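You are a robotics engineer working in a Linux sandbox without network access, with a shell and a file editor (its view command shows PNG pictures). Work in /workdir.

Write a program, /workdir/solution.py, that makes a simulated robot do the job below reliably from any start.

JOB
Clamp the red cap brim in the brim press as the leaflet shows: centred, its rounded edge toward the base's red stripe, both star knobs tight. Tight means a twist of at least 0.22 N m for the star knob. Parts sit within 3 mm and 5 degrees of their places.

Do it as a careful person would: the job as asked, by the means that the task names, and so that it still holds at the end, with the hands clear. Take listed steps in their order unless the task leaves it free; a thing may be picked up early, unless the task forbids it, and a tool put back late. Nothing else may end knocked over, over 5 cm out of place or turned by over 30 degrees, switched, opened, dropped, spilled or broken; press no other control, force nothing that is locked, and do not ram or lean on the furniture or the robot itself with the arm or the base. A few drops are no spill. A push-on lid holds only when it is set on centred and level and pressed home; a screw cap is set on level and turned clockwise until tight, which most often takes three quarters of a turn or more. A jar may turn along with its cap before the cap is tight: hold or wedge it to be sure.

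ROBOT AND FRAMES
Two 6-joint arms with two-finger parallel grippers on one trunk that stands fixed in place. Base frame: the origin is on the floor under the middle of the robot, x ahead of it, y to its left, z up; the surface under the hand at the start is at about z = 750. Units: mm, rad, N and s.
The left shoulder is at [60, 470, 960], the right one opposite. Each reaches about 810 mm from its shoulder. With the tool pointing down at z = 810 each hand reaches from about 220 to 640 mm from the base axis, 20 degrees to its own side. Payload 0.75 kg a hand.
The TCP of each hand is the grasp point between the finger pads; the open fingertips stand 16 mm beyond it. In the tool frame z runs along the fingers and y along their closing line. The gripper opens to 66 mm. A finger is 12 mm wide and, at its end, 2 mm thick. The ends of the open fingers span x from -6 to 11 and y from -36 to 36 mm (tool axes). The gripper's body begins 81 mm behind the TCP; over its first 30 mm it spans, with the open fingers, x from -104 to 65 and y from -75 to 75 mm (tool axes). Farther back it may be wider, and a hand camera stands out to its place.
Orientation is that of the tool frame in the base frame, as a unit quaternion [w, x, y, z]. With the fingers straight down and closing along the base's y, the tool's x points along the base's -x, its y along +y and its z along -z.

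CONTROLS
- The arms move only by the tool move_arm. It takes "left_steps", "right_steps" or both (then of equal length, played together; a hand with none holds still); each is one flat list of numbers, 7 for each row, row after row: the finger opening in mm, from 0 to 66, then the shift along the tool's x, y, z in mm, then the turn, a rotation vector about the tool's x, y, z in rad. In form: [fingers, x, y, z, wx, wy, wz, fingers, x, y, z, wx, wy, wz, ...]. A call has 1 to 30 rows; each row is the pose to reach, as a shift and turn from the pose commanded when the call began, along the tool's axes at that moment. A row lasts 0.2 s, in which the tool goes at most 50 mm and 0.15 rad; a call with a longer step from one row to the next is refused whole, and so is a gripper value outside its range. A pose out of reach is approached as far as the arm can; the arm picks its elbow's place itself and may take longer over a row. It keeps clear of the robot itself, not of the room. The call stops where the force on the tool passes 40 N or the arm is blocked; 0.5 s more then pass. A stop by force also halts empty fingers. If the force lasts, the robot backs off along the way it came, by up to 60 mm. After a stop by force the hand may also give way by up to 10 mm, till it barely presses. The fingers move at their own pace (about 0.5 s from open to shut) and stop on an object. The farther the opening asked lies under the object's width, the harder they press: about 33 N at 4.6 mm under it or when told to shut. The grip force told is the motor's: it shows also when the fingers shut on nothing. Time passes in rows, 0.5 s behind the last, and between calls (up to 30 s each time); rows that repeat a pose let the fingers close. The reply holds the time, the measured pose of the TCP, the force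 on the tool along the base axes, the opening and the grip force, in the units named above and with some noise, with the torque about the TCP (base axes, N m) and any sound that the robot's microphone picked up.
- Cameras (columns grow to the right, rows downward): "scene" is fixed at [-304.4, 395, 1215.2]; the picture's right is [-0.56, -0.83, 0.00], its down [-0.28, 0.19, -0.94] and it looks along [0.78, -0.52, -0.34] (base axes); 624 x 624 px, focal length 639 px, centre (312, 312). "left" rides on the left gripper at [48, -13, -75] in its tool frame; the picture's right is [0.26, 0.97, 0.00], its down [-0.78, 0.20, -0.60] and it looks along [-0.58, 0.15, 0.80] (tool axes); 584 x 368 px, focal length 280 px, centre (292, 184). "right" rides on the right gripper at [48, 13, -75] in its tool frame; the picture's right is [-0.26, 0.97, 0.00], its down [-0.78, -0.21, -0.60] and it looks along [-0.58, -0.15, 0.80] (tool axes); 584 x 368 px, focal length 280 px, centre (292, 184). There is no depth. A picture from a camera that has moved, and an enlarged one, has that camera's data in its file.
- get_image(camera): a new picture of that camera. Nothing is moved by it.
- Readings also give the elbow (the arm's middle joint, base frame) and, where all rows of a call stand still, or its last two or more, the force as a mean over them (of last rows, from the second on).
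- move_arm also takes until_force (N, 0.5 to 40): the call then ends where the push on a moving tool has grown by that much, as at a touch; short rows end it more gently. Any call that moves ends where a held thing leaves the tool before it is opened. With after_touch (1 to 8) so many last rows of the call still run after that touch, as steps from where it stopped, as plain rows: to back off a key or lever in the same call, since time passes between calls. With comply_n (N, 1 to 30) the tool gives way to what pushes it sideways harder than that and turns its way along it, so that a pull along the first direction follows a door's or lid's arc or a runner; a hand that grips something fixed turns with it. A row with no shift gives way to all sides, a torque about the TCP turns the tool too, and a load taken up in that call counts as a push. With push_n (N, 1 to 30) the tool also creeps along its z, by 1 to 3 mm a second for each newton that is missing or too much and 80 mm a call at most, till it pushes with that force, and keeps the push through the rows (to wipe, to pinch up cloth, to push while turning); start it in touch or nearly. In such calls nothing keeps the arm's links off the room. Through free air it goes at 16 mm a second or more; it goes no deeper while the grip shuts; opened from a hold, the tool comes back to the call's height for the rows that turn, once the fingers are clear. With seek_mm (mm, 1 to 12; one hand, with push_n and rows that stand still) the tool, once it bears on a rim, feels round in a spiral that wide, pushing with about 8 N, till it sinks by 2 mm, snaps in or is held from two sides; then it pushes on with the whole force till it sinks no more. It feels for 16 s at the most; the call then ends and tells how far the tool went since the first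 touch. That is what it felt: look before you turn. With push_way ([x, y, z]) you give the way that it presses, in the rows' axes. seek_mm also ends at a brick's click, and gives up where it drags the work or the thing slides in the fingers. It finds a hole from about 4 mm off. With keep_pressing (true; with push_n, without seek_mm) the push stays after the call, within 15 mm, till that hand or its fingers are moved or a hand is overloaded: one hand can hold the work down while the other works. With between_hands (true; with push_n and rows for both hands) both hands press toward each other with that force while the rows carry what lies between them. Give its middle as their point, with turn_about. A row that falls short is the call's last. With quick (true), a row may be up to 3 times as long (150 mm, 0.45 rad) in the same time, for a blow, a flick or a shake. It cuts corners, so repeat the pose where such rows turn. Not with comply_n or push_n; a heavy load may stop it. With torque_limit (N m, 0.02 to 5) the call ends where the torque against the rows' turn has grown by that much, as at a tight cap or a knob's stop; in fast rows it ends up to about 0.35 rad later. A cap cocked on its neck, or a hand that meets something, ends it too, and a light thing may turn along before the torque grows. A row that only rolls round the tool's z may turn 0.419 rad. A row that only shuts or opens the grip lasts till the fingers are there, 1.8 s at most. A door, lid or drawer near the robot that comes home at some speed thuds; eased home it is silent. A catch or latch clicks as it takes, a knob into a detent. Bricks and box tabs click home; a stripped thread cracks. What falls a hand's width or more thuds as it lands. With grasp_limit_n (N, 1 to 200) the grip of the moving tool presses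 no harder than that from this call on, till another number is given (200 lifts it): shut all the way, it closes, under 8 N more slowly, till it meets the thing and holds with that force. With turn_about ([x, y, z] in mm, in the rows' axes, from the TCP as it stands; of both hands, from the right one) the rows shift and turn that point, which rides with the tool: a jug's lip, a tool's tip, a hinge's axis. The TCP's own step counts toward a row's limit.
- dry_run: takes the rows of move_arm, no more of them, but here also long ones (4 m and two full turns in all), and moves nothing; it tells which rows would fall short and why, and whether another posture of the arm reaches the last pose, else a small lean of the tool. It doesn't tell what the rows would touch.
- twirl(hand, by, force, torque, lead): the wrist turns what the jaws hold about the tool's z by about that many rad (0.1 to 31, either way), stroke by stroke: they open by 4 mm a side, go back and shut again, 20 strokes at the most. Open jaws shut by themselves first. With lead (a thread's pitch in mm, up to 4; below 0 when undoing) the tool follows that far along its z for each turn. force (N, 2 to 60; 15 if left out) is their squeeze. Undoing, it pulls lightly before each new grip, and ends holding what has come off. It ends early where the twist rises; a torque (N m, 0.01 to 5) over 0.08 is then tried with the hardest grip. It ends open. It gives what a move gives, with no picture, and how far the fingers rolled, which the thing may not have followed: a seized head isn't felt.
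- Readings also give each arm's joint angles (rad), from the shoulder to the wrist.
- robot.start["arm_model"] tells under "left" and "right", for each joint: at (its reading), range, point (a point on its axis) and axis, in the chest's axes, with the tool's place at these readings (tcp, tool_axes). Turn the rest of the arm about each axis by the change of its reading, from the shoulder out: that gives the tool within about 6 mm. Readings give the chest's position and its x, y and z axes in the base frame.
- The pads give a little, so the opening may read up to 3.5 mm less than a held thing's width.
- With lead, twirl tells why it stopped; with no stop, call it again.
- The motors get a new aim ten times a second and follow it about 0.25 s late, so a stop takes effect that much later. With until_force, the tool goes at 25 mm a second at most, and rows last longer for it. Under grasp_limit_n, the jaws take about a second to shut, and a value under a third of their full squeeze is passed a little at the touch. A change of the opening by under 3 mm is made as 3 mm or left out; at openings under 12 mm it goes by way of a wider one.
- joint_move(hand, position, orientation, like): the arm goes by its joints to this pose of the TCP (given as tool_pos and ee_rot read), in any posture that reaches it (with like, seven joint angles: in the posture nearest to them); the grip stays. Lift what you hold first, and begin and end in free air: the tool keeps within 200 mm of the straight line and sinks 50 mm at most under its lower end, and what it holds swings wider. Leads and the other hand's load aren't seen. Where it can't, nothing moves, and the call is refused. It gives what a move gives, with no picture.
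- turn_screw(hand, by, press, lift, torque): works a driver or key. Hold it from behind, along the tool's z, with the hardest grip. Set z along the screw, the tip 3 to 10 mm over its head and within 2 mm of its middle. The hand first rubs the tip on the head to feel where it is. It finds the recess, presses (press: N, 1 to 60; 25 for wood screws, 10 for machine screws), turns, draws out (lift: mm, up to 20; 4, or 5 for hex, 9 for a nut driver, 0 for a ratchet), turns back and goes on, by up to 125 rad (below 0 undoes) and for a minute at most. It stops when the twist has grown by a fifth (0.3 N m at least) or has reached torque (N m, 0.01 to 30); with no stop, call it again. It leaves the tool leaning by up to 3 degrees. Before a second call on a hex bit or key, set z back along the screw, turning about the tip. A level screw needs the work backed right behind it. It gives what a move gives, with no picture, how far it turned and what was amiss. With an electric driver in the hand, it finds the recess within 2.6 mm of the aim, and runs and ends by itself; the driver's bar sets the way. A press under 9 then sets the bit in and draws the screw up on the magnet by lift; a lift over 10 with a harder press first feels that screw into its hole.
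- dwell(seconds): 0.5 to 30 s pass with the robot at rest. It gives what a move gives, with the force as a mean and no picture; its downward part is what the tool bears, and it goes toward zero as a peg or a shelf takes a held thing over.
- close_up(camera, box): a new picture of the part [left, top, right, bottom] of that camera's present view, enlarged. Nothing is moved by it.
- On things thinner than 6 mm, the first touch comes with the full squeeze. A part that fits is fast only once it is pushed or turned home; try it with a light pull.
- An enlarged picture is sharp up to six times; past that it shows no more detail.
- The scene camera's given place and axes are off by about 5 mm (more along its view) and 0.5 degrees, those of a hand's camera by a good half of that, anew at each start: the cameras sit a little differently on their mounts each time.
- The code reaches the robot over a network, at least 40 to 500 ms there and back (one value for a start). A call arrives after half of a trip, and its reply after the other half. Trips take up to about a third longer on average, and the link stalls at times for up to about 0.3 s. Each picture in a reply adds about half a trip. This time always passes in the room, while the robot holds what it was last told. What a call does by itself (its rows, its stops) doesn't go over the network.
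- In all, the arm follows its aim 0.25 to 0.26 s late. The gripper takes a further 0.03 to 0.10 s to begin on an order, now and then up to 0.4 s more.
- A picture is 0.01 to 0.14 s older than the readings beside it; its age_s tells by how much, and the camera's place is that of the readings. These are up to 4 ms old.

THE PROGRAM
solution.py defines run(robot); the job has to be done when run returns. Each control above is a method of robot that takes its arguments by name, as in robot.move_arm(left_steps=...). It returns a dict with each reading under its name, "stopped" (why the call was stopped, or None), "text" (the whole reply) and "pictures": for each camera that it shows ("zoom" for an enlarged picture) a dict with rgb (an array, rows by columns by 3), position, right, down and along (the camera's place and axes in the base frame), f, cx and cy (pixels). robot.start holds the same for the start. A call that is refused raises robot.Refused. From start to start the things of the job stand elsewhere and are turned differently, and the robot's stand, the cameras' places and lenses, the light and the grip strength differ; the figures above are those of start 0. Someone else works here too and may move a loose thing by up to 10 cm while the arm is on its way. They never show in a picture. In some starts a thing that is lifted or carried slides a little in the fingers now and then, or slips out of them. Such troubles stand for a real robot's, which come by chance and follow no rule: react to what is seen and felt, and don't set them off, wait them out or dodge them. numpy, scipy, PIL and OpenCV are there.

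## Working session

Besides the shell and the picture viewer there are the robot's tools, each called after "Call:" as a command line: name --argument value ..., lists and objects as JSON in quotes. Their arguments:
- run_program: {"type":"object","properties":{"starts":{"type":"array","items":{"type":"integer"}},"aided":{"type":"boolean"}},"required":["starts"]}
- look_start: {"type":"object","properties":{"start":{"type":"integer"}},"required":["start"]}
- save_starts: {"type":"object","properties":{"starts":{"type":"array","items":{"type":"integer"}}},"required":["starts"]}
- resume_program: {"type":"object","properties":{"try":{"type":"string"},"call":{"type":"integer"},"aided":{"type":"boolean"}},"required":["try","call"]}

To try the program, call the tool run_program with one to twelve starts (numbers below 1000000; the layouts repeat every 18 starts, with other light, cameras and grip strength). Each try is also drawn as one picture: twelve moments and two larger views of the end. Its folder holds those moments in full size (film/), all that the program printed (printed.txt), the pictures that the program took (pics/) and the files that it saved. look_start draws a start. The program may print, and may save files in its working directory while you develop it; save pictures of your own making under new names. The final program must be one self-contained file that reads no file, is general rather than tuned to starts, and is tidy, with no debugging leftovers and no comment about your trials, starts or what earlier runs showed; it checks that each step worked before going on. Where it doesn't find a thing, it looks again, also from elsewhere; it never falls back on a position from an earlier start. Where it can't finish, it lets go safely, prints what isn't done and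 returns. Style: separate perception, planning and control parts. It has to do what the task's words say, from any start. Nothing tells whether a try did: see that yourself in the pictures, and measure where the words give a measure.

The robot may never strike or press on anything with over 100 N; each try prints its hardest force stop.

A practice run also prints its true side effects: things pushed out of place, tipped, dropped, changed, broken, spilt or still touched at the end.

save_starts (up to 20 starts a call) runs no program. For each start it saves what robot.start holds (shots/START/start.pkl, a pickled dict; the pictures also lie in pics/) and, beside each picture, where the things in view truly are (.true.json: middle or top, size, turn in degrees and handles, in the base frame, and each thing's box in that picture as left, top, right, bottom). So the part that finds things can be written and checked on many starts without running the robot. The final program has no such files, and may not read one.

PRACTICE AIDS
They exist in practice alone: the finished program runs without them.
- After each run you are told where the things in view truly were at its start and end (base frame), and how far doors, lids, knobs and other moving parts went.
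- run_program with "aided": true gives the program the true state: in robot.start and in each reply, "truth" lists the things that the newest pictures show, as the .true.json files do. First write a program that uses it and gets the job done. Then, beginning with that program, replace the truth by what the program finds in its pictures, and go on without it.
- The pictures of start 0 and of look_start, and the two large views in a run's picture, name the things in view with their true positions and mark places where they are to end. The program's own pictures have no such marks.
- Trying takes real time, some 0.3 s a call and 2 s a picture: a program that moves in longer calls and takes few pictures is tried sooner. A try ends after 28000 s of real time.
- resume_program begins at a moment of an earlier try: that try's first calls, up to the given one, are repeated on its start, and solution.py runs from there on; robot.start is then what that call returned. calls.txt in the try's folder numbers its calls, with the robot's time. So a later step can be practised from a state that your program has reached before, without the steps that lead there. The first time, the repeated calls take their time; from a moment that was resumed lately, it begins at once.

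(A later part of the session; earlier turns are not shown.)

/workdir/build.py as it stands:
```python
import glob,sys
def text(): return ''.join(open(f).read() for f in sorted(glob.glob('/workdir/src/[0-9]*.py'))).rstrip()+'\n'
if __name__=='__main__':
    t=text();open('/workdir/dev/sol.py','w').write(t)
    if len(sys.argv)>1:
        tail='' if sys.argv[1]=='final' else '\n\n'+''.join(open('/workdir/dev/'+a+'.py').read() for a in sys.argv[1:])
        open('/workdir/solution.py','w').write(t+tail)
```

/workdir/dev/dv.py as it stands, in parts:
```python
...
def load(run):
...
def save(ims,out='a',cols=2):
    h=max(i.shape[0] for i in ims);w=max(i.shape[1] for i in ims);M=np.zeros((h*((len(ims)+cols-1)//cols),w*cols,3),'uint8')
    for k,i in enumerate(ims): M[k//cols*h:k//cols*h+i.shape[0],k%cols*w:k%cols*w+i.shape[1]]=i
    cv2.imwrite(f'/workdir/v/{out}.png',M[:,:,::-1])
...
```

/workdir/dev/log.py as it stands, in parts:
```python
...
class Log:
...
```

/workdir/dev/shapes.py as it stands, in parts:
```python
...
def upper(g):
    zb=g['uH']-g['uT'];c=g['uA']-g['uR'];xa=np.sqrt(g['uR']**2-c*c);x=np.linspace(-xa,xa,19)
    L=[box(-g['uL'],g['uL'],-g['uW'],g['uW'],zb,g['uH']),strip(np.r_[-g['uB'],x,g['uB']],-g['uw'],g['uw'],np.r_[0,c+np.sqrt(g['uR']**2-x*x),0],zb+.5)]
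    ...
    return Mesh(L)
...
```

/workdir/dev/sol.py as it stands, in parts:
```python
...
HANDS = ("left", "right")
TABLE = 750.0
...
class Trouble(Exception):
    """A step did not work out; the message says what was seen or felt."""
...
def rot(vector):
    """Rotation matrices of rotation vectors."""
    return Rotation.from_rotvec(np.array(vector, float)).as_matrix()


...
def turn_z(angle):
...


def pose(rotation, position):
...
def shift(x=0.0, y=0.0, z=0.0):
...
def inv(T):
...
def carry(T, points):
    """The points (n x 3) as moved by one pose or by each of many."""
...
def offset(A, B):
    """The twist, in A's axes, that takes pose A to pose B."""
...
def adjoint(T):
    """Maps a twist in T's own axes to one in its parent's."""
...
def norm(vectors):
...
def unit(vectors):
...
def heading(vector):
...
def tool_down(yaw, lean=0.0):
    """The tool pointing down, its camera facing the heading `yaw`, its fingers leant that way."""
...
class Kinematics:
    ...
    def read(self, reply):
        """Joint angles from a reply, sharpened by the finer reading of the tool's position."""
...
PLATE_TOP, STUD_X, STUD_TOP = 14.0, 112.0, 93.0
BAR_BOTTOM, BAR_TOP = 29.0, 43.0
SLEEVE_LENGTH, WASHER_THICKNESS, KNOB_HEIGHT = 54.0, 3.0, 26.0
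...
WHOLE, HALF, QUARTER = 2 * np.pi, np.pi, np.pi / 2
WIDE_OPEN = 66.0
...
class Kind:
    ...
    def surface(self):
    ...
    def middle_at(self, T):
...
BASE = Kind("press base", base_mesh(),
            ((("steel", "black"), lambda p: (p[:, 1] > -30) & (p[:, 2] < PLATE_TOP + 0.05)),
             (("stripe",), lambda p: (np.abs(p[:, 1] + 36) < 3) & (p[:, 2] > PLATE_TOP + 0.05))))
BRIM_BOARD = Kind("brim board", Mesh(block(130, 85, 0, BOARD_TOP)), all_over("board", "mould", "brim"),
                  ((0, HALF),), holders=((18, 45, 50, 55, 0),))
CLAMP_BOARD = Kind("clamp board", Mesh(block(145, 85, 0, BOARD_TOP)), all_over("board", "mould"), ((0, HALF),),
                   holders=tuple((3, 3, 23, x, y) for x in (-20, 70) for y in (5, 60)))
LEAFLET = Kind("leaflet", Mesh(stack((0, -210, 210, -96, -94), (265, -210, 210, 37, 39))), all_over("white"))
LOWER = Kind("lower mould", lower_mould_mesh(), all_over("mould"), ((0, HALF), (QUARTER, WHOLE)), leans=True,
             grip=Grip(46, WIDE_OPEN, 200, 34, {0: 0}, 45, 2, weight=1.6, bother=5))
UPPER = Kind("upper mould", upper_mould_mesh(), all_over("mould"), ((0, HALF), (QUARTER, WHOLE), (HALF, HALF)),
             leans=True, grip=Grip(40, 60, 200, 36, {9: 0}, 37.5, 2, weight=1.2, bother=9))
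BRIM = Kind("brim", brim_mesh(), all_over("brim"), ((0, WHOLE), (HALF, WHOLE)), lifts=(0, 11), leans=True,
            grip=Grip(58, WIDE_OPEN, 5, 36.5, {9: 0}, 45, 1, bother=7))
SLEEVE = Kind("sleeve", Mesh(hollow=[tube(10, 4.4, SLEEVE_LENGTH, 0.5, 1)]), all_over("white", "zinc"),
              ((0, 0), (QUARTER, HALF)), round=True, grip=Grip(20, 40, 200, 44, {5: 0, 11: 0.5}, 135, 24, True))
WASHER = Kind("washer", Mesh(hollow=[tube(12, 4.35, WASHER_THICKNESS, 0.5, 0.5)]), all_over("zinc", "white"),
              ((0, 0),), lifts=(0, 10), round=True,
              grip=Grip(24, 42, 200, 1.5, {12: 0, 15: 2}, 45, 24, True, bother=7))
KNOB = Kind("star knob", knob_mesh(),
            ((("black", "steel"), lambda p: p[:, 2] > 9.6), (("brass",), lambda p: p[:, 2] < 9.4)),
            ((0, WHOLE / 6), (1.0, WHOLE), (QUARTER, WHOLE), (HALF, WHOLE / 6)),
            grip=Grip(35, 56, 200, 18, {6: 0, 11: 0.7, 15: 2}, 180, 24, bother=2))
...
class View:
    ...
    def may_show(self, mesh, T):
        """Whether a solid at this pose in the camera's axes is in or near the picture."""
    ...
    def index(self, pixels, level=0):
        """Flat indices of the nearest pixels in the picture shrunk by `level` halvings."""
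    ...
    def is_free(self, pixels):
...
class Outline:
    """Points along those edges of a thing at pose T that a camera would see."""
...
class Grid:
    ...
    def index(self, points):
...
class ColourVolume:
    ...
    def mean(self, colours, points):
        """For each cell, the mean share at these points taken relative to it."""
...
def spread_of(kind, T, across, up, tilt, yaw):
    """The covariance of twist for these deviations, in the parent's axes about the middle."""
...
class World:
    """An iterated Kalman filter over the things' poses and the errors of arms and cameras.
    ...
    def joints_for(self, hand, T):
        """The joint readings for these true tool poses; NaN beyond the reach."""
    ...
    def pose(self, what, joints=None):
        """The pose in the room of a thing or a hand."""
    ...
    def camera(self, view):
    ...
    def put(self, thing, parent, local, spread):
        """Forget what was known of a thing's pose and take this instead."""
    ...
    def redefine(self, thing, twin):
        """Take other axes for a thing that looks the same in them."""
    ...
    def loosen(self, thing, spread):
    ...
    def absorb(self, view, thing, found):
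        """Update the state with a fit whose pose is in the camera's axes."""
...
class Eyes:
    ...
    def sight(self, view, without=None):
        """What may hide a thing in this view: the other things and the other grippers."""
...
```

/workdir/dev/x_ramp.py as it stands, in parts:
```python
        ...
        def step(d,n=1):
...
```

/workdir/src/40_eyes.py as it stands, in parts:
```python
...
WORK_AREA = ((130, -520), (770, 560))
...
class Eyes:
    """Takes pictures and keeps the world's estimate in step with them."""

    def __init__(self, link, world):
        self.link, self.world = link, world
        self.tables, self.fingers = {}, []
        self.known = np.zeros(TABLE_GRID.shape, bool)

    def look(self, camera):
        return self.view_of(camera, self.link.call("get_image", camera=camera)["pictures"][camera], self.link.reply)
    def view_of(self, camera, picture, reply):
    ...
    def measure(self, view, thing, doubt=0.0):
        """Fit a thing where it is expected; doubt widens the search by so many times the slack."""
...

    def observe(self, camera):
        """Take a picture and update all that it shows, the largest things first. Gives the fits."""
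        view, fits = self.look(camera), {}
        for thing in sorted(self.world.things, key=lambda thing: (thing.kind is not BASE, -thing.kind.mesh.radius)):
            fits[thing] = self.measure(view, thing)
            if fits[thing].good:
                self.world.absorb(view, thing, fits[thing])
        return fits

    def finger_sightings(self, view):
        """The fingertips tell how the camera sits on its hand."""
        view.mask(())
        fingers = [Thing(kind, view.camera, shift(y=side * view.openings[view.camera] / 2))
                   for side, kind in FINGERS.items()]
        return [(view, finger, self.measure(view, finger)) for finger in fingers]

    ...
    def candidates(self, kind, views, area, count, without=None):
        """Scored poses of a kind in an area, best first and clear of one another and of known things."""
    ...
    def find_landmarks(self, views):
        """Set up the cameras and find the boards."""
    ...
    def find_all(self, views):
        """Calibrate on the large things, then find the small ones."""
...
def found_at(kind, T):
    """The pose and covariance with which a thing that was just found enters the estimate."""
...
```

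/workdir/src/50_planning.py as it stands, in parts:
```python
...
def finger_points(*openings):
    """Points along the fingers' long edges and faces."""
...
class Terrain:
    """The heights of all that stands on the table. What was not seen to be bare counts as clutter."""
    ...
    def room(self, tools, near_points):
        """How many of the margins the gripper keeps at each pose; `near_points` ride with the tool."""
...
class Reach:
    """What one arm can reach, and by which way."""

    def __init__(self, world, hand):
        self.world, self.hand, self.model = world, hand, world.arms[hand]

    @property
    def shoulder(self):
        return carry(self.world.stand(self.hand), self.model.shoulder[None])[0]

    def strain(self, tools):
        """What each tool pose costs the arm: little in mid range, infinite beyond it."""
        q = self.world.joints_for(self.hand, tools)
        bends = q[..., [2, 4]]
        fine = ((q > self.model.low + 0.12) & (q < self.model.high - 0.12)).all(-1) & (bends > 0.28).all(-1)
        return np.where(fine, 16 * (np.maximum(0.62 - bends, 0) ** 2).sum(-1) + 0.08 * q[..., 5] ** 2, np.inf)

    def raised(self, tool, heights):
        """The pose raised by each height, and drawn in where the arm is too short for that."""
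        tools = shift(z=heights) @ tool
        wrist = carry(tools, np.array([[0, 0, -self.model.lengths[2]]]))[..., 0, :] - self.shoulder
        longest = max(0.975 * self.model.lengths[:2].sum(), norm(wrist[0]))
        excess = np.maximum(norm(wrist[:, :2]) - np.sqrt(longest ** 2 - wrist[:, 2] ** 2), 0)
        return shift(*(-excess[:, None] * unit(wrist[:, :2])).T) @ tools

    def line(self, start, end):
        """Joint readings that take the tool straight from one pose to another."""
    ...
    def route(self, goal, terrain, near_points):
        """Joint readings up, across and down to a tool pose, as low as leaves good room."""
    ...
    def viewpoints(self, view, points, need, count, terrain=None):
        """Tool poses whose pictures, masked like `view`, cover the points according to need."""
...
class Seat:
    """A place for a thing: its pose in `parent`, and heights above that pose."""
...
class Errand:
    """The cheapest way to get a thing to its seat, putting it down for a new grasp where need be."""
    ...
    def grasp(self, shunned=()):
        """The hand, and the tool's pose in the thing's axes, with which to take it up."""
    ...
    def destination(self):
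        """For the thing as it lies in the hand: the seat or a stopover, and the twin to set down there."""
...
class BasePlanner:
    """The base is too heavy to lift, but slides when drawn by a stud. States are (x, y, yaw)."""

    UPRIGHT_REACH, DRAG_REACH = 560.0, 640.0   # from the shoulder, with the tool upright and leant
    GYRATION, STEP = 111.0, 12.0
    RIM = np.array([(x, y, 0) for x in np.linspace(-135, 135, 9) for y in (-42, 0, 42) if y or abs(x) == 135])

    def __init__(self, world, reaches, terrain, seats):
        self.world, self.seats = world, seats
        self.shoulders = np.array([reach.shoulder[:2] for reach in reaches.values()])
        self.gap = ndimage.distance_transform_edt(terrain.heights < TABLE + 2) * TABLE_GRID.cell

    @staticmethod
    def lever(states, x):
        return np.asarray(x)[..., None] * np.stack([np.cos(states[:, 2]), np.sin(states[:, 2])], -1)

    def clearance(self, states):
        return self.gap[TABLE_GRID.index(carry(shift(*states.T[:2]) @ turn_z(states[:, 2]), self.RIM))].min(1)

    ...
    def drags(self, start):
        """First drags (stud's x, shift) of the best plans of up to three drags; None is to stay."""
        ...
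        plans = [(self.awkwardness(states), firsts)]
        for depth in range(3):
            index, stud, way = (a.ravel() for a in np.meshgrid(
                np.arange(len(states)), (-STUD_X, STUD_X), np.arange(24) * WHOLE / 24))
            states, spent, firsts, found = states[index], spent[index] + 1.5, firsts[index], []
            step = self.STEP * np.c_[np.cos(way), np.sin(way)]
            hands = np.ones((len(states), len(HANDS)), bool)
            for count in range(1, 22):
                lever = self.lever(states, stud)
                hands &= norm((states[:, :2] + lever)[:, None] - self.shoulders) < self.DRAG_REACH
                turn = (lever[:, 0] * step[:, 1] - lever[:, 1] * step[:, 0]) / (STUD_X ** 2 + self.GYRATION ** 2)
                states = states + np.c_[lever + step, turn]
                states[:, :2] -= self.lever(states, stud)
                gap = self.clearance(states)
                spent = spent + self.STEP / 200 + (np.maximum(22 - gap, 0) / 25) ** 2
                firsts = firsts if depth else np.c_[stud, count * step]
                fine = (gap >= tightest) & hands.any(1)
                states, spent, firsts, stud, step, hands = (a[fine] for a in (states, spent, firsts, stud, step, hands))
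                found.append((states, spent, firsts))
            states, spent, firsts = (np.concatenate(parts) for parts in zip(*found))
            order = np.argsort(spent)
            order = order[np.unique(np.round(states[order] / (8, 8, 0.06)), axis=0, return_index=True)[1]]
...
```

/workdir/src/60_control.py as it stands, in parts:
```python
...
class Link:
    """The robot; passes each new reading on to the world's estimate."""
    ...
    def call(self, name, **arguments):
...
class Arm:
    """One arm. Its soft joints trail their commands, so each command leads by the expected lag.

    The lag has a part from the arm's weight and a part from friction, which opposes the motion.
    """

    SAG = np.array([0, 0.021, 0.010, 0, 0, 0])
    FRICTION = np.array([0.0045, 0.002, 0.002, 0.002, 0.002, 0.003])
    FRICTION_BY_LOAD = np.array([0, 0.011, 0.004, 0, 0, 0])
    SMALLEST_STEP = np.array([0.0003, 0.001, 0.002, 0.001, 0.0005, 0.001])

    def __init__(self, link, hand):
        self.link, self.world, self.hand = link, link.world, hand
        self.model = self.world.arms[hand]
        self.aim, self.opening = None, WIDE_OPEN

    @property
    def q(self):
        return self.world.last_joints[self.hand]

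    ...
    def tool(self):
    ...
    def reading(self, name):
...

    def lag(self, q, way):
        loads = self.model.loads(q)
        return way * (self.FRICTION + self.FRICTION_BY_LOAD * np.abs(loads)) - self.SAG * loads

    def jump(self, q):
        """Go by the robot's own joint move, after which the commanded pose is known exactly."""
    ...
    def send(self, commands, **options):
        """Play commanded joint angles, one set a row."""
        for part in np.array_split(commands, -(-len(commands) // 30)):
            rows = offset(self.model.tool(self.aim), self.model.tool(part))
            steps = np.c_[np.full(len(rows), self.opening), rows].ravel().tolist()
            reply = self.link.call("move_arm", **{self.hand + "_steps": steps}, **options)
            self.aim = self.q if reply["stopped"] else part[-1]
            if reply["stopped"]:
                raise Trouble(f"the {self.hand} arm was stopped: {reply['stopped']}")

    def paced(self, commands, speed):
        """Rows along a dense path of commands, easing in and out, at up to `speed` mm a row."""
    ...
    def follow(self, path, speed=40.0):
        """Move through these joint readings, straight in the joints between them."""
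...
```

View /workdir/v/a.png

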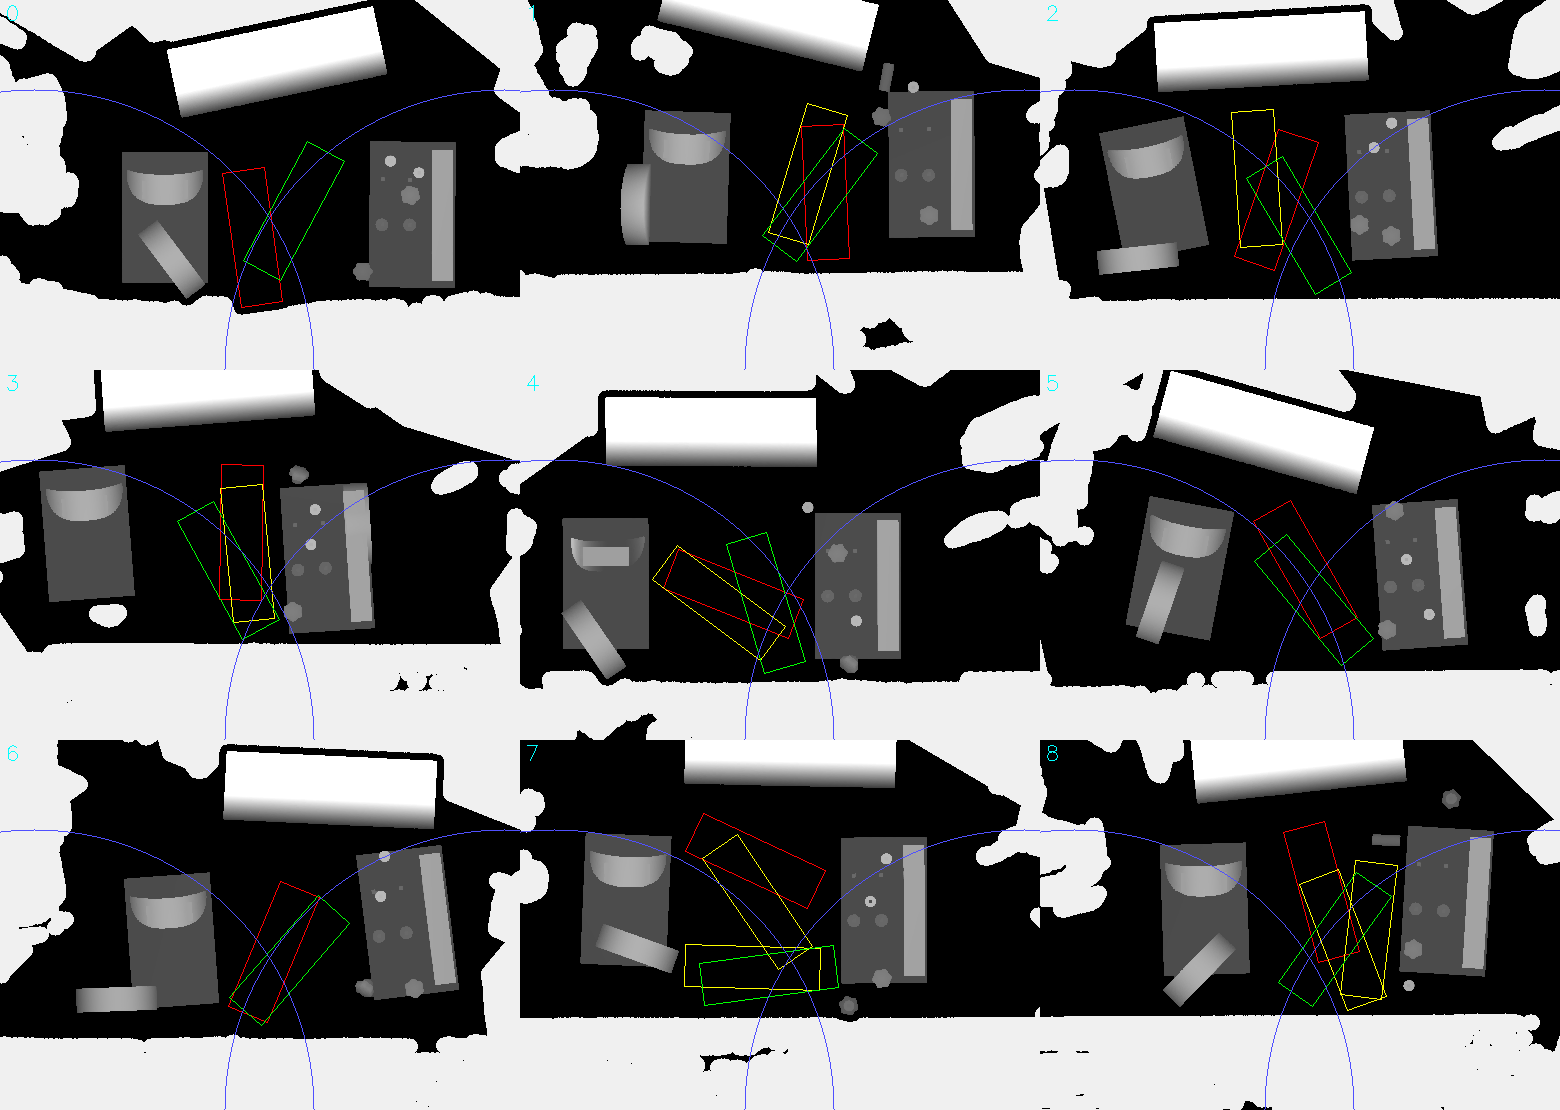

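```bash
cd /workdir && python - <<'E'
p='src/60_control.py';s=open(p).read()
s=s.replace('''    SMALLEST_STEP = np.array([0.0003, 0.001, 0.002, 0.001, 0.0005, 0.001])
''','''    SMALLEST_STEP = np.array([0.0003, 0.001, 0.002, 0.001, 0.0005, 0.001])
    GIVE = np.array([0, 4.5, 6, 20, 20, 0]) * 1e-6   # rad for each N mm of a load
''')
s=s.replace('''        self.aim, self.opening = None, WIDE_OPEN
''','''        self.aim, self.opening, self.squeeze = None, WIDE_OPEN, 200
''')
s=s.replace('''    def lag(self, q, way):
        loads = self.model.loads(q)
        return way * (self.FRICTION + self.FRICTION_BY_LOAD * np.abs(loads)) - self.SAG * loads
''','''    @property
    def held(self):
        return next((thing for thing in self.world.things if thing.parent == self.hand), None)

    def lag(self, q, way):
        loads = self.model.loads(q)
        lag = way * (self.FRICTION + self.FRICTION_BY_LOAD * np.abs(loads)) - self.SAG * loads
        if self.held:
            screws = self.model.screws(np.atleast_2d(q)[-1])
            levers = screws[2] + np.cross(screws[3:].T, self.model.tool(np.atleast_2d(q)[-1])[:3, 3])[:, 2]
            lag = lag + self.GIVE * levers * self.held.kind.grip.weight
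        return lag
''')
s=s.replace('''            reply = self.link.call("move_arm", **{self.hand + "_steps": steps}, **options)
''','''            reply = self.link.call("move_arm", **{self.hand + "_steps": steps}, grasp_limit_n=self.squeeze, **options)
''')
s+='''
    def relax(self):
        """Stop pulling or pressing on what the tool touches."""
        self.send(self.paced(np.linspace(self.aim, self.q + self.lag(self.q, 0), 9), 20))

    def open(self, opening):
        self.opening = opening
        self.send(self.aim[None])

    def shut(self, force):
        self.opening, self.squeeze = 0.0, force
        self.send(np.tile(self.aim, (3, 1)))

    def twirl(self, **arguments):
        reply = self.link.call("twirl", hand=self.hand, **arguments)
        self.aim, self.opening = self.q + self.lag(self.q, 0), self.reading("opening")
        return reply
'''
open(p,'w').write(s)

p='src/50_planning.py';s=open(p).read()
s=s.replace('''        self.world, self.seats = world, seats
        self.shoulders''','''        self.world, self.reaches, self.terrain, self.seats = world, reaches, terrain, seats
        self.shoulders''')
s=s.replace('''    def clearance(self, states):''','''    @classmethod
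    def drawn(cls, states, stud, step):
        """The states after a stud was drawn by a short step."""
        lever = cls.lever(states, stud)
        turn = (lever[:, 0] * step[:, 1] - lever[:, 1] * step[:, 0]) / (STUD_X ** 2 + cls.GYRATION ** 2)
        states = states + np.c_[lever + step, turn]
        return states - np.c_[cls.lever(states, stud), 0 * turn]

    def clearance(self, states):''')
s=s.replace('''                lever = self.lever(states, stud)
                hands &= norm((states[:, :2] + lever)[:, None] - self.shoulders) < self.DRAG_REACH
                turn = (lever[:, 0] * step[:, 1] - lever[:, 1] * step[:, 0]) / (STUD_X ** 2 + self.GYRATION ** 2)
                states = states + np.c_[lever + step, turn]
                states[:, :2] -= self.lever(states, stud)
''','''                hands &= norm((states[:, :2] + self.lever(states, stud))[:, None] - self.shoulders) < self.DRAG_REACH
                states = self.drawn(states, stud, step)
''')
s=s.replace('''    GYRATION, STEP = 111.0, 12.0
''','''    GYRATION, STEP = 111.0, 12.0
    HEIGHT, OPENING, LEAD = 42.0, 36.0, 25.0   # of the grip on the stud; how far the command runs ahead
''')
s+='''
    def hold(self, base, stud, step):
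        """The hand, and the tool's pose in the base's axes, that pushes the stud with a pad; or None."""
        yaw, lean = (a.ravel() for a in np.meshgrid(np.arange(36) * WHOLE / 36, np.arange(-0.6, 0.61, 0.1)))
        local = shift(stud, 0, self.HEIGHT) @ tool_down(yaw, lean) @ shift(-2, 0, -4)
        tools = self.world.pose(base) @ local
        askew = np.arccos(np.minimum(np.abs(tools[:, :2, 1] @ unit(step)), 1))
        cost = np.where(askew < 0.8, 3 * askew ** 2 + 3 * lean ** 2, np.inf)
        for share in (0, 0.5, 1):
            cost += Errand.ROOM_COSTS[self.terrain.room(shift(*share * step) @ tools, finger_points(self.OPENING))]
        moves = (shift(), shift(z=75), shift(*(step + self.LEAD * unit(step))), shift(*step, 75))
        cost = cost + [np.max([reach.strain(move @ tools) for move in moves], 0) for reach in self.reaches.values()]
        hand, best = np.unravel_index(cost.argmin(), cost.shape)
        return (HANDS[hand], local[best]) if np.isfinite(cost.min()) else None

    def next_drag(self, base):
        """The hand, hold, stud and shift of the best drag that can be done; None if it had best stay."""
        for drag in self.drags(state_of(self.world.pose(base))):
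            if drag is None:
                break
            if hold := self.hold(base, *drag):
                return *hold, *drag
        return None


def state_of(T):
    return np.r_[T[:2, 3], heading(T[:3, 0])]
'''
open(p,'w').write(s)
E
cat > src/65_skills.py <<'E'


# ======================================================================================
# Control: skills
# ======================================================================================

class Worker:
    """Looks about, takes up, sets down, drags and screws. One arm works, the other is parked."""

    PARKS = {hand: shift(300, y, TABLE + 360) @ tool_down(0) for hand, y in zip(HANDS, (440, -440))}

    def __init__(self, robot):
        self.world = World(robot.start)
        self.link = Link(robot, self.world)
        self.eyes = Eyes(self.link, self.world)
        self.arms = {hand: Arm(self.link, hand) for hand in HANDS}
        self.reaches = {hand: Reach(self.world, hand) for hand in HANDS}
        self.blanks = {hand: self.eyes.view_of(hand, robot.start["pictures"][hand], robot.start) for hand in HANDS}
        self.busy = None

    def terrain(self, without=None):
        return Terrain(self.world, self.eyes.known, without)

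    # ---- getting about

    def begin(self):
        for hand, arm in self.arms.items():
            arm.jump(self.world.joints_for(hand, self.PARKS[hand]))

    def park(self):
        if self.busy:
            self.travel(self.busy, self.PARKS[self.busy])
            self.busy = None

    def travel(self, hand, goal):
        """Go up, across and down to a tool pose in free air."""
        if self.busy != hand:
            self.park()
        self.busy, arm = hand, self.arms[hand]
        near = finger_points(max(arm.opening, arm.reading("opening")))
        if arm.held:
            near = np.vstack([near, carry(arm.held.local, arm.held.kind.surface[0][::2])])
        arm.follow(self.reaches[hand].route(goal, self.terrain(), near))

    def slide(self, hand, *goals, speed=12.0):
        """Go straight through these tool poses."""
        ends = (self.arms[hand].tool,) + goals
        self.arms[hand].follow(np.vstack([self.reaches[hand].line(*pair) for pair in zip(ends, goals)]), speed)

    def rise(self, hand, height):
        self.slide(hand, self.reaches[hand].raised(self.arms[hand].tool, np.array([0, height]))[1], speed=20)

    def tour(self, hand, points, need, count, close=False):
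        """Pictures from several sides that cover these points according to need."""
        tools = self.reaches[hand].viewpoints(self.blanks[hand], points, need, count, self.terrain() if close else None)
        self.arms[hand].opening, views = WIDE_OPEN, []
        while tools:
            steps = np.abs(self.world.joints_for(hand, np.array(tools)) - self.arms[hand].q).max(1)
            self.travel(hand, tools.pop(steps.argmin()))
            views.append(self.eyes.look(hand))
        return views

    def nearer_hand(self, point):
        return min(HANDS, key=lambda hand: norm(self.reaches[hand].shoulder - point) - 60 * (hand == self.busy))

    def look_at(self, thing, count):
        """Measure a thing from several sides. Gives whether it was seen."""
        points = carry(self.world.pose(thing), thing.kind.surface[0][::8])
        views = self.tour(self.nearer_hand(points.mean(0)), points, np.ones(len(points)), count, close=True)
        return any([thing in self.eyes.digest(view) for view in views])

    def search(self, kind, around, without=None):
        """The pose of a thing of this kind, sought first near a point, then all over the work area."""
        views = []
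        for radius in (130, 130, 250, 700):
            low, high = np.clip([around[:2] - radius, around[:2] + radius], *WORK_AREA)
            points = np.mgrid[low[0]:high[0]:12j, low[1]:high[1]:12j, TABLE + 20:TABLE + 21].reshape(3, -1).T
            need = np.random.default_rng(len(views)).exponential(size=len(points)) ** 3
            for hand in HANDS if radius > 300 else [self.nearer_hand(around)]:
                views += self.tour(hand, points, need, 3, close=radius < 300)
            for view in views[-3 * (1 + (radius > 300)):]:
                self.eyes.digest(view, without)
            for score, T in self.eyes.candidates(kind, views, (low, high), 2, without)[:1]:
                if score > 0.55 - radius / 5000:
                    return T
        raise Trouble(f"the {kind.name} is nowhere to be seen")

    def refind(self, thing, around=None):
        around = thing.kind.middle_at(self.world.pose(thing)) if around is None else around
        self.world.put(thing, None, *found_at(thing.kind, self.search(thing.kind, around, thing)))

    # ---- handling

    def approach(self, hand, thing, local, opening, heights):
        """Bring the open fingers down round a thing, with a look at each of these heights."""
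        arm, world = self.arms[hand], self.world
        arm.opening = opening
        self.travel(hand, self.reaches[hand].raised(world.pose(thing) @ local, np.array([0, heights[0]]))[1])
        for height in heights[1:] + (0,):
            world.loosen(thing, spread_of(thing.kind, thing.local, 0.7, 0.1, 0.002, 0.005))
            if thing not in self.eyes.observe(hand):
                raise Lost(f"the {thing.kind.name} is not where it was")
            goal = shift(z=height) @ world.pose(thing) @ local
            self.slide(hand, shift(z=0.7 * (arm.tool[2, 3] - goal[2, 3])) @ goal, goal)
        miss = offset(arm.tool, goal)[:3]
        if norm(miss) > 4.5:
            raise Trouble(f"the fingers came to rest {norm(miss):.0f} mm from their place at the {thing.kind.name}")

    def take(self, hand, thing, local):
        """Grip a thing with the tool at this pose in its axes, and lift it clear."""
        arm, world, grip = self.arms[hand], self.world, thing.kind.grip
        self.approach(hand, thing, local, grip.opening, (90, 40))
        T = inv(arm.tool) @ world.pose(thing)
        arm.shut(grip.force)
        if abs(arm.reading("opening") + 1.5 - grip.width) > 4.5:
            raise Trouble(f"the fingers closed to {arm.reading('opening'):.0f} mm at the {thing.kind.name}")
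        world.put(thing, hand, *gripped(thing.kind, T))
        self.rise(hand, 50)
        self.check_hold(hand)

    def check_hold(self, hand):
        """Feel and see that the thing is still in the fingers, and how it lies there."""
        arm, thing = self.arms[hand], self.arms[hand].held
        if arm.reading("opening") < thing.kind.grip.width - 9:
            raise Lost(f"the {thing.kind.name} has left the fingers")
        self.world.put(thing, hand, *gripped(thing.kind, thing.local))
        if thing not in self.eyes.observe(hand):
            self.world.put(thing, hand, *gripped(thing.kind, thing.local, 4))
            if thing not in self.eyes.observe(hand):
                raise Trouble(f"the {thing.kind.name} is not seen in the fingers")

    def tool_over(self, seat, thing, height):
        """The tool pose that puts the held thing so high over a seat."""
        return shift(z=height) @ self.world.pose(seat.parent) @ seat.local @ inv(thing.local)

    def height_over(self, seat, thing):
        return (inv(self.world.pose(seat.parent) @ seat.local) @ self.world.pose(thing))[2, 3]

    def set_down(self, thing, seat):
        """Lower the held thing into a seat; where it catches, lift it, look and try again."""
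        hand = thing.parent
        inside = max(seat.entry - 9, seat.drop - 2)
        self.travel(hand, self.tool_over(seat, thing, seat.entry + 25))
        for _ in range(6):
            self.check_hold(hand)
            self.slide(hand, *(self.tool_over(seat, thing, height) for height in (seat.entry + 14, inside)), speed=8)
            self.world.loosen(thing, gripped(thing.kind, thing.local)[1])
            self.eyes.observe(hand)
            if self.height_over(seat, thing) < max((seat.entry + inside) / 2 + 1, 2.5):
                break
            self.rise(hand, 25 + seat.entry - self.height_over(seat, thing))
        else:
            raise Trouble(f"the {thing.kind.name} catches on its way down")
        if inside > seat.drop:
            self.slide(hand, self.tool_over(seat, thing, seat.drop))

    def let_go(self, thing, seat):
        hand, arm, world = thing.parent, self.arms[thing.parent], self.world
        local = inv(world.pose(seat.parent)) @ world.pose(thing)
        local[2, 3] = seat.local[2, 3]
        world.put(thing, seat.parent, local, spread_of(thing.kind, local, 1.5, 2, 0.04, 0.03))
        arm.open(min(thing.kind.grip.width + 16, WIDE_OPEN))
        self.rise(hand, 45)

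    def drag(self, base, hand, local, stud, step):
        """Draw the base along by a stud, then measure where it has got to."""
        arm, world = self.arms[hand], self.world
        self.approach(hand, base, local, BasePlanner.OPENING, (120, 70))
        arm.shut(200)
        start, state = arm.tool, state_of(world.pose(base))[None]
        if arm.reading("opening") > 3:
            lead = BasePlanner.LEAD / 2
            for _ in range(3):
                self.slide(hand, shift(*(step + lead * unit(step))) @ start)
                short = norm(step) - (arm.tool - start)[:2, 3] @ unit(step)
                if short < 8 or arm.reading("opening") < 3:
                    break
                lead = min(lead + short, 2 * BasePlanner.LEAD)
        arm.relax()
        for _ in range(20):
            state = BasePlanner.drawn(state, stud, (arm.tool - start)[None, :2, 3] / 20)
        T = shift(*state[0, :2], TABLE) @ turn_z(state[0, 2])
        world.put(base, None, T, spread_of(BASE, T, 10, 0.2, 0.001, 0.1))
        arm.open(BasePlanner.OPENING)
        self.rise(hand, 80)
        if not self.look_at(base, 2):
            self.refind(base)

    def screw(self, thing, seat):
        hand = thing.parent
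        arm = self.arms[hand]
        for _ in range(4):
            reply = arm.twirl(by=25, force=15, torque=0.4, lead=1.25)
            print(reply["text"][:400])
            if reply["stopped"]:
                break


class Lost(Trouble):
    """A thing is not where it was thought to be."""


def gripped(kind, T, doubt=1):
    """The pose in the tool, and its covariance, of a thing at T once the fingers have centred it."""
    station = carry(T, np.array([[0, 0, kind.grip.station]]))[0]
    if kind.grip.spins == 2:
        turn = rot(np.cross(T[:3, 1], Y * np.sign(T[1, 1])))
    else:
        turn = rot(np.cross(T[:3, 2], unit(T[:3, 2] * (1, 0, 1))))
    middle = shift(*station * (1, 0, 1))
    T = middle @ pose(turn, np.zeros(3)) @ shift(*-station) @ T
    about = adjoint(inv(T) @ middle)
    spread = about @ np.diag(np.square([1.5 * doubt, 0.6, 1.5 * doubt, 0.015, 0.05 * doubt, 0.015])) @ about.T
    spread[5, 5] += {KNOB: 0.25, BRIM: 0.05}.get(kind, 0) ** 2
    return T, spread
E
cat > src/70_job.py <<'E'


# ======================================================================================
# The job
# ======================================================================================

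class Job:
    """The leaflet's steps."""

    def __init__(self, robot):
        self.worker = Worker(robot)
        self.world, self.eyes = self.worker.world, self.worker.eyes
        studs = (STUD_X, -STUD_X)
        bar = PLATE_TOP + SLEEVE_LENGTH + BAR_TOP - BAR_BOTTOM
        self.seats = ([Seat(LOWER, shift(z=PLATE_TOP), 4.5), Seat(BRIM, shift(z=28.6), 3)]
                      + [Seat(SLEEVE, shift(x, 0, PLATE_TOP), STUD_TOP - PLATE_TOP, 3) for x in studs]
                      + [Seat(UPPER, shift(z=bar - BAR_TOP), STUD_TOP - PLATE_TOP - SLEEVE_LENGTH, 2)]
                      + [Seat(WASHER, shift(x, 0, bar), STUD_TOP - bar, 4) for x in studs]
                      + [Seat(KNOB, shift(x, 0, bar + WASHER_THICKNESS), 8, 6) for x in studs])

    def things(self, kind):
        return [thing for thing in self.world.things if thing.kind is kind]

    def survey(self):
        """Look over the table, then over the boards and what lies round them."""
        worker, eyes = self.worker, self.eyes
        worker.begin()
        views = [eyes.look("scene")]
        points = np.mgrid[170:760:25, -480:500:25, TABLE + 10:TABLE + 11].reshape(3, -1).T

        def near(x, y, along, across):
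            return np.exp(-((points[:, 0] - x) / along) ** 2 - ((points[:, 1] - y) / across) ** 2)

        for hand, y in zip(HANDS, (200, -200)):
            views += worker.tour(hand, points, near(430, y, 260, 260), 4)
        eyes.find_landmarks(views)
        boards = [self.things(kind)[0].local[:2, 3] for kind in (BRIM_BOARD, CLAMP_BOARD)]
        for hand in reversed(HANDS):
            own = min(boards, key=lambda place: norm(place - worker.reaches[hand].shoulder[:2]))
            views += worker.tour(hand, points, 2 * near(*own, 190, 130) + near(*np.mean(boards, 0), 190, 100), 4)
        eyes.find_all(views)
        for seat in self.seats:
            seat.parent = self.things(BASE)[0]

    def place_base(self):
        """Slide the base to where upright tools reach its studs."""
        worker, base = self.worker, self.things(BASE)[0]
        for _ in range(8):
            drag = BasePlanner(self.world, worker.reaches, worker.terrain(base), self.seats).next_drag(base)
            if drag is None:
                return
            try:
                worker.drag(base, *drag)
            except Trouble as trouble:
                self.recover(base, trouble)

    def errand(self, thing, seat):
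        return Errand(self.world, self.worker.reaches, self.worker.terrain(thing), thing, seat)

    def is_seated(self, thing, seat):
        miss = offset(self.world.pose(seat.parent) @ seat.local, self.world.pose(thing) @ thing.kind.twins)
        miss = miss[norm(miss[:, 3:]).argmin()]
        print("   miss", thing.kind.name, miss[:3].round(1), np.degrees(miss[3:]).round(1))
        return norm(miss[:2]) < 2.4 and abs(miss[2]) < 2.4 and norm(miss[3:5 if thing.kind.grip.spins > 2 else 6]) < 0.07

    def fill(self, seat):
        """Bring a thing to its seat and see that it sits there."""
        worker = self.worker
        loose = [thing for thing in self.things(seat.kind) if all(other.thing is not thing for other in self.seats)]
        thing, shunned = loose[0], []
        for _ in range(6):
            try:
                if thing.parent not in HANDS:
                    hand, local = self.errand(thing, seat).grasp(shunned)
                    shunned.append(self.world.pose(thing) @ local)
                    worker.take(hand, thing, local)
                place, twin = self.errand(thing, seat).destination()
                self.world.redefine(thing, twin)
                worker.set_down(thing, place)
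                if place is seat and seat.kind is KNOB:
                    worker.screw(thing, seat)
                worker.let_go(thing, place)
                if thing not in self.eyes.observe(worker.busy):
                    raise Lost(f"the {thing.kind.name} is not where it was let go")
                if place is seat and self.is_seated(thing, seat):
                    seat.thing = thing
                    return
            except Trouble as trouble:
                self.recover(thing, trouble)
        raise Trouble(f"the {seat.kind.name} would not go to its place")

    def recover(self, thing, trouble):
        print(trouble)
        raise trouble

    def work(self):
        self.survey()
        self.place_base()
        for seat in self.seats:
            self.fill(seat)
        self.worker.park()


def run(robot):
    Job(robot).work()
E
python - <<'E'
p='/workdir/src/40_eyes.py';s=open(p).read()
old=s[s.index("    def observe(self, camera)"):s.index("    def finger_sightings")]
new='''    def digest(self, view, without=None):
        """Update all that a picture shows, the base and the large things first. Gives those seen."""
        seen = []
        for thing in sorted(self.world.things, key=lambda thing: (thing.kind is not BASE, -thing.kind.mesh.radius)):
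            if thing is not without and (found := self.measure(view, thing)).good:
                self.world.absorb(view, thing, found)
                seen.append(thing)
        return seen

    def observe(self, camera):
        return self.digest(self.look(camera))

'''
s=s.replace(old,new);open(p,'w').write(s)
E
python build.py; cd dev; python -c "import sol"
```

```text
(no output)
```

```bash
cd /workdir && cat > dev/x_job.py <<'E'
import os as _os, traceback as _tb, sys as _sys
_KINDS={k.name:k for k in (BASE,BRIM_BOARD,CLAMP_BOARD,LEAFLET,LOWER,UPPER,BRIM,SLEEVE,WASHER,KNOB)}
_trace=open('trace.txt','w');_R=[None];_T0=_time.time()
def tr(*a): print('[%d %.0fs]'%(len(_R[0].log)-1+_R[0].base,_R[0].clock()),*a,file=_trace,flush=True)
def _clock(s): return next((e[2]['clock'] for e in s.log[::-1] if 'clock' in e[2]),0)
Log.clock=_clock;Log.base=0
_print=print
def print(*a,**k):
    if 'file' in k: return _print(*a,**k)
    tr('PRINT',*a)
    if not str(a[0]).startswith('  '): _print(str(len(_R[0].log)-1+_R[0].base),*[str(x)[:150] for x in a])
class _P(_pickle.Pickler):
    def persistent_id(s,o):
        if isinstance(o,Kind): return o.name if o.name in _KINDS else 'finger'
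        if isinstance(o,Log): return 'robot'
        if isinstance(o,View) and not getattr(o,'blank',False): return 'view'
class _U(_pickle.Unpickler):
    def persistent_load(s,i): return _R[0] if i=='robot' else _KINDS.get(i)
    def find_class(s,m,n): return globals()[n] if n in globals() and 'numpy' not in m and isinstance(globals()[n],type) else super().find_class(m,n)
def _ck(job,name):
    for v in job.worker.blanks.values(): v.blank=True;v.maps={}
    _P(open('ck_%d_%s.pkl'%(len(_R[0].log)-1+_R[0].base,name),'wb')).dump(job)
def _overlay(eyes,v):
    im=np.clip(v.rgb*1.3,0,255).astype('uint8')
    for t in eyes.world.things:
        T=eyes.world.pose(t,v.joints)
        if not v.may_show(t.kind.mesh,inv(eyes.world.camera(v))@T) or t.kind is LEAFLET: continue
        o=Outline(t.kind,T,eyes.sight(v,t),500);ok=v.is_free(o.pixels)
        for (x,y),r in zip(o.pixels[ok]+.5,o.rim[ok]): im[int(y),int(x)]=(0,255,0) if r else (0,255,255)
    return im
_dig,_mea,_look=Eyes.digest,Eyes.measure,Eyes.look;_fits=[]
def _measure(s,v,t,*a,**k):
    f=_mea(s,v,t,*a,**k)
    if f.points>=20: _fits.append('%s%d'%(t.kind.name.split()[0][:4] if t.kind not in(BRIM_BOARD,CLAMP_BOARD) else 'B',100*f.match))
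    return f
def _lk(s,c):
    v=_look(s,c);v.n=len(_R[0].log)-1+_R[0].base;return v
def _digest(s,v,*a,**k):
    _fits.clear();out=_dig(s,v,*a,**k);tr('see',v.camera,v.n,*_fits)
    im=_overlay(s,v);cv2.putText(im,str(v.n),(4,16),0,.55,(255,255,0));cv2.imwrite('obs_%d.jpg'%v.n,im[...,::-1],[1,93]);return out
Eyes.digest,Eyes.measure,Eyes.look=_digest,_measure,_lk
_cand=Eyes.candidates
def _candidates(s,k,v,a,n,*b,**kw):
    C=_cand(s,k,v,a,n,*b,**kw);tr('cand',k.name,*['%d@%s'%(100*c[0],k.middle_at(c[1]).round().astype(int).tolist()) for c in C[:n+1]]);return C
Eyes.candidates=_candidates
_fol=Arm.follow
def _follow(s,path,*a,**k):
    _fol(s,path,*a,**k);g=s.world.tool(s.hand,path[-1]);t=s.tool
    tr('  at',s.hand,t[:3,3].round(1),'miss',(t-g)[:3,3].round(1),'tilt %.0f'%np.degrees(np.arccos(-t[2,2])),'F',s.reading('ft_force'),'op',s.reading('opening'))
Arm.follow=_follow
def _wrap(cls,n):
    f=getattr(cls,n)
    def g(s,*a,**k):
        tr(n.upper(),*[x.kind.name if isinstance(x,(Thing,Seat)) else x if isinstance(x,(str,float,int)) else np.round(x).tolist() if np.size(x)<4 else '' for x in a if not isinstance(x,Kind)])
        if cls is Job and n in('fill','place_base','finish'): _ck(s,n+(a[0].kind.name.split()[0] if a else ''))
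        return f(s,*a,**k)
    setattr(cls,n,g)
for _c,_n in((Job,'fill place_base finish'),(Worker,'take set_down let_go drag screw refind'),(Arm,'shut open')):
    for _m in _n.split():
        if hasattr(_c,_m): _wrap(_c,_m)
np.set_printoptions(suppress=True,linewidth=200)
def run(robot):
    robot=_R[0]=Log(robot)
    try:
        if 'scene' not in robot.start['pictures'] or robot.start.get('clock',0)>1:
            f=open('/workdir/dev/resume.txt').read().split()[0];robot.base=int(f.split('ck_')[1].split('_')[0]);job=_U(open(f,'rb')).load();job.worker.link.reply=dict(job.worker.link.reply,**{k:v for k,v in robot.start.items() if k!='pictures'})
            job.survey=lambda:None
            if 'place_base' not in f: job.place_base=lambda:None
        else: job=Job(robot)
        job.work()
    except Exception:
        t=_tb.format_exc();tr(t);_print(t[-500:])
    finally:
        tr('END real %.0f'%(_time.time()-_T0));robot.save()
E
python - <<'E'
p='/workdir/src/70_job.py';s=open(p).read()
s=s.replace('''        for seat in self.seats:
            self.fill(seat)
''','''        while seat := next((seat for seat in self.seats if not seat.thing), None):
            self.fill(seat)
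''');open(p,'w').write(s)
E
python build.py log x_job
```

```text
(no output)
```

Call:
run_program --starts '[36,41]' --aided true

```text
start 36: the program ran to its end; ended at 80 s after 31 calls; force stops 0; side effects: none; picture: runs/014_start36/film.png
truly, at the start (base frame, mm): press base middle [319.0, 32.0, 796.0], turned 8.0 degrees; lower mould middle [274.0, 193.0, 783.0], turned -143.0 degrees; cap brim middle [418.0, 207.0, 788.0], turned -90.0 degrees; upper mould middle [365.0, -345.0, 780.0], turned 0.0 degrees; stop sleeve middle [449.0, -298.0, 785.0], turned -87.0 degrees; washer middle [345.0, -225.0, 769.0], turned -90.0 degrees; stop sleeve middle [472.0, -241.0, 785.0], turned 0.0 degrees; washer middle [345.0, -280.0, 769.0], turned -90.0 degrees; star knob middle [404.0, -281.0, 771.0], turned -77.0 degrees; star knob middle [252.0, -187.0, 763.0], turned 0.0 degrees; clamp board middle [365.0, -285.0, 761.0], turned -90.0 degrees; brim board middle [358.0, 207.0, 777.0], turned -90.0 degrees; brim press leaflet middle [694.0, -10.0, 883.0], turned -78.0 degrees; cap brush middle [459.0, -478.0, 766.0], turned -62.0 degrees
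truly, at the end (base frame, mm): press base middle [319.0, 32.0, 796.0], turned 8.0 degrees; lower mould middle [274.0, 193.0, 783.0], turned -143.0 degrees; cap brim middle [418.0, 207.0, 788.0], turned -90.0 degrees; upper mould middle [365.0, -345.0, 780.0], turned 0.0 degrees; stop sleeve middle [449.0, -298.0, 785.0], turned -87.0 degrees; washer middle [345.0, -225.0, 769.0], turned -90.0 degrees; stop sleeve middle [472.0, -241.0, 785.0], turned 0.0 degrees; washer middle [345.0, -280.0, 769.0], turned -90.0 degrees; star knob middle [404.0, -281.0, 771.0], turned -77.0 degrees; star knob middle [252.0, -187.0, 763.0], turned 0.0 degrees; box lid middle [513.0, 458.0, 850.0], turned -88.0 degrees; baseball cap middle [544.0, 454.0, 824.0], its own corners [[415.0, 534.0, 788.0], [415.0, 391.0, 777.0], [623.0, 380.0, 810.0], [620.0, 516.0, 832.0]], 71% lying open; baseball cap middle [522.0, 464.0, 799.0], its own corners [[373.0, 530.0, 765.0], [383.0, 380.0, 763.0], [593.0, 388.0, 765.0], [650.0, 557.0, 812.0]], 68% lying open; baseball cap middle [519.0, 464.0, 796.0], its own corners [[383.0, 536.0, 756.0], [389.0, 382.0, 756.0], [597.0, 403.0, 764.0], [598.0, 539.0, 766.0]], 70% lying open; cap brush middle [459.0, -478.0, 766.0], turned -62.0 degrees; storage box middle [513.0, 458.0, 800.0], turned -88.0 degrees
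truly, parts that move: lint roller roll turns from 0 (shut) to 360 (open) degrees: 0 at the start, 0 to 0 on the way, 0 at the end
^^^^^^^^^^^^^^^^^^^^^^^^^
  File "solution.py", line 1830, in tour
    self.travel(hand, tools.pop(steps.argmin()))
    ~~~~~~~~~~~^^^^^^^^^^^^^^^^^^^^^^^^^^^^^^^^^
  File "solution.py", line 1814, in travel
    arm.follow(self.reaches[hand].route(goal, self.terrain(), near))
               ~~~~~~~~~~~~~~~~~~~~~~~~^^^^^^^^^^^^^^^^^^^^^^^^^^^^
  File "solution.py", line 1411, in route
    raise Trouble(f"the {self.hand} arm finds no clear way")
<run_path>.Trouble: the left arm finds no clear way

start 41: the program ran to its end; ended at 81 s after 31 calls; force stops 0; side effects: none; picture: runs/014_start41/film.png
truly, at the start (base frame, mm): press base middle [401.0, 8.0, 796.0], turned -150.0 degrees; lower mould middle [337.0, 297.0, 783.0], turned -19.0 degrees; cap brim middle [464.0, 246.0, 788.0], turned -101.0 degrees; upper mould middle [395.0, -280.0, 780.0], turned 4.0 degrees; stop sleeve middle [421.0, -194.0, 785.0], turned -128.0 degrees; washer middle [367.0, -162.0, 769.0], turned -86.0 degrees; stop sleeve middle [312.0, -239.0, 785.0], turned 11.0 degrees; washer middle [371.0, -216.0, 769.0], turned -86.0 degrees; star knob middle [282.0, -155.0, 771.0], turned 85.0 degrees; star knob middle [519.0, -170.0, 771.0], turned 154.0 degrees; clamp board middle [391.0, -220.0, 761.0], turned -86.0 degrees; brim board middle [405.0, 257.0, 777.0], turned -101.0 degrees; cap brush middle [509.0, -428.0, 766.0], turned -62.0 degrees
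truly, at the end (base frame, mm): press base middle [401.0, 8.0, 796.0], turned -150.0 degrees; lower mould middle [337.0, 297.0, 783.0], turned -19.0 degrees; cap brim middle [464.0, 246.0, 788.0], turned -101.0 degrees; upper mould middle [395.0, -280.0, 780.0], turned 4.0 degrees; stop sleeve middle [421.0, -194.0, 785.0], turned -128.0 degrees; washer middle [367.0, -162.0, 769.0], turned -86.0 degrees; stop sleeve middle [312.0, -239.0, 785.0], turned 11.0 degrees; washer middle [371.0, -216.0, 769.0], turned -86.0 degrees; star knob middle [282.0, -155.0, 771.0], turned 85.0 degrees; star knob middle [519.0, -170.0, 771.0], turned 154.0 degrees; box lid middle [563.0, 508.0, 850.0], turned -88.0 degrees; baseball cap middle [594.0, 505.0, 824.0], its own corners [[465.0, 584.0, 788.0], [465.0, 441.0, 777.0], [673.0, 430.0, 810.0], [670.0, 566.0, 832.0]], 71% lying open; cap brush middle [509.0, -428.0, 766.0], turned -62.0 degrees; baseball cap middle [572.0, 514.0, 799.0], its own corners [[423.0, 580.0, 765.0], [433.0, 430.0, 763.0], [643.0, 438.0, 765.0], [700.0, 607.0, 812.0]], 68% lying open; brim board middle [405.0, 257.0, 777.0], turned -101.0 degrees; storage box middle [563.0, 508.0, 800.0], turned -88.0 degrees
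truly, parts that move: lint roller roll turns from 0 (shut) to 360 (open) degrees: 0 at the start, 0 to 0 on the way, 0 at the end
^^^^^^^^^^^^^^^^^^^^^^^^^
  File "solution.py", line 1830, in tour
    self.travel(hand, tools.pop(steps.argmin()))
    ~~~~~~~~~~~^^^^^^^^^^^^^^^^^^^^^^^^^^^^^^^^^
  File "solution.py", line 1814, in travel
    arm.follow(self.reaches[hand].route(goal, self.terrain(), near))
               ~~~~~~~~~~~~~~~~~~~~~~~~^^^^^^^^^^^^^^^^^^^^^^^^^^^^
  File "solution.py", line 1411, in route
    raise Trouble(f"the {self.hand} arm finds no clear way")
<run_path>.Trouble: the left arm finds no clear way
```

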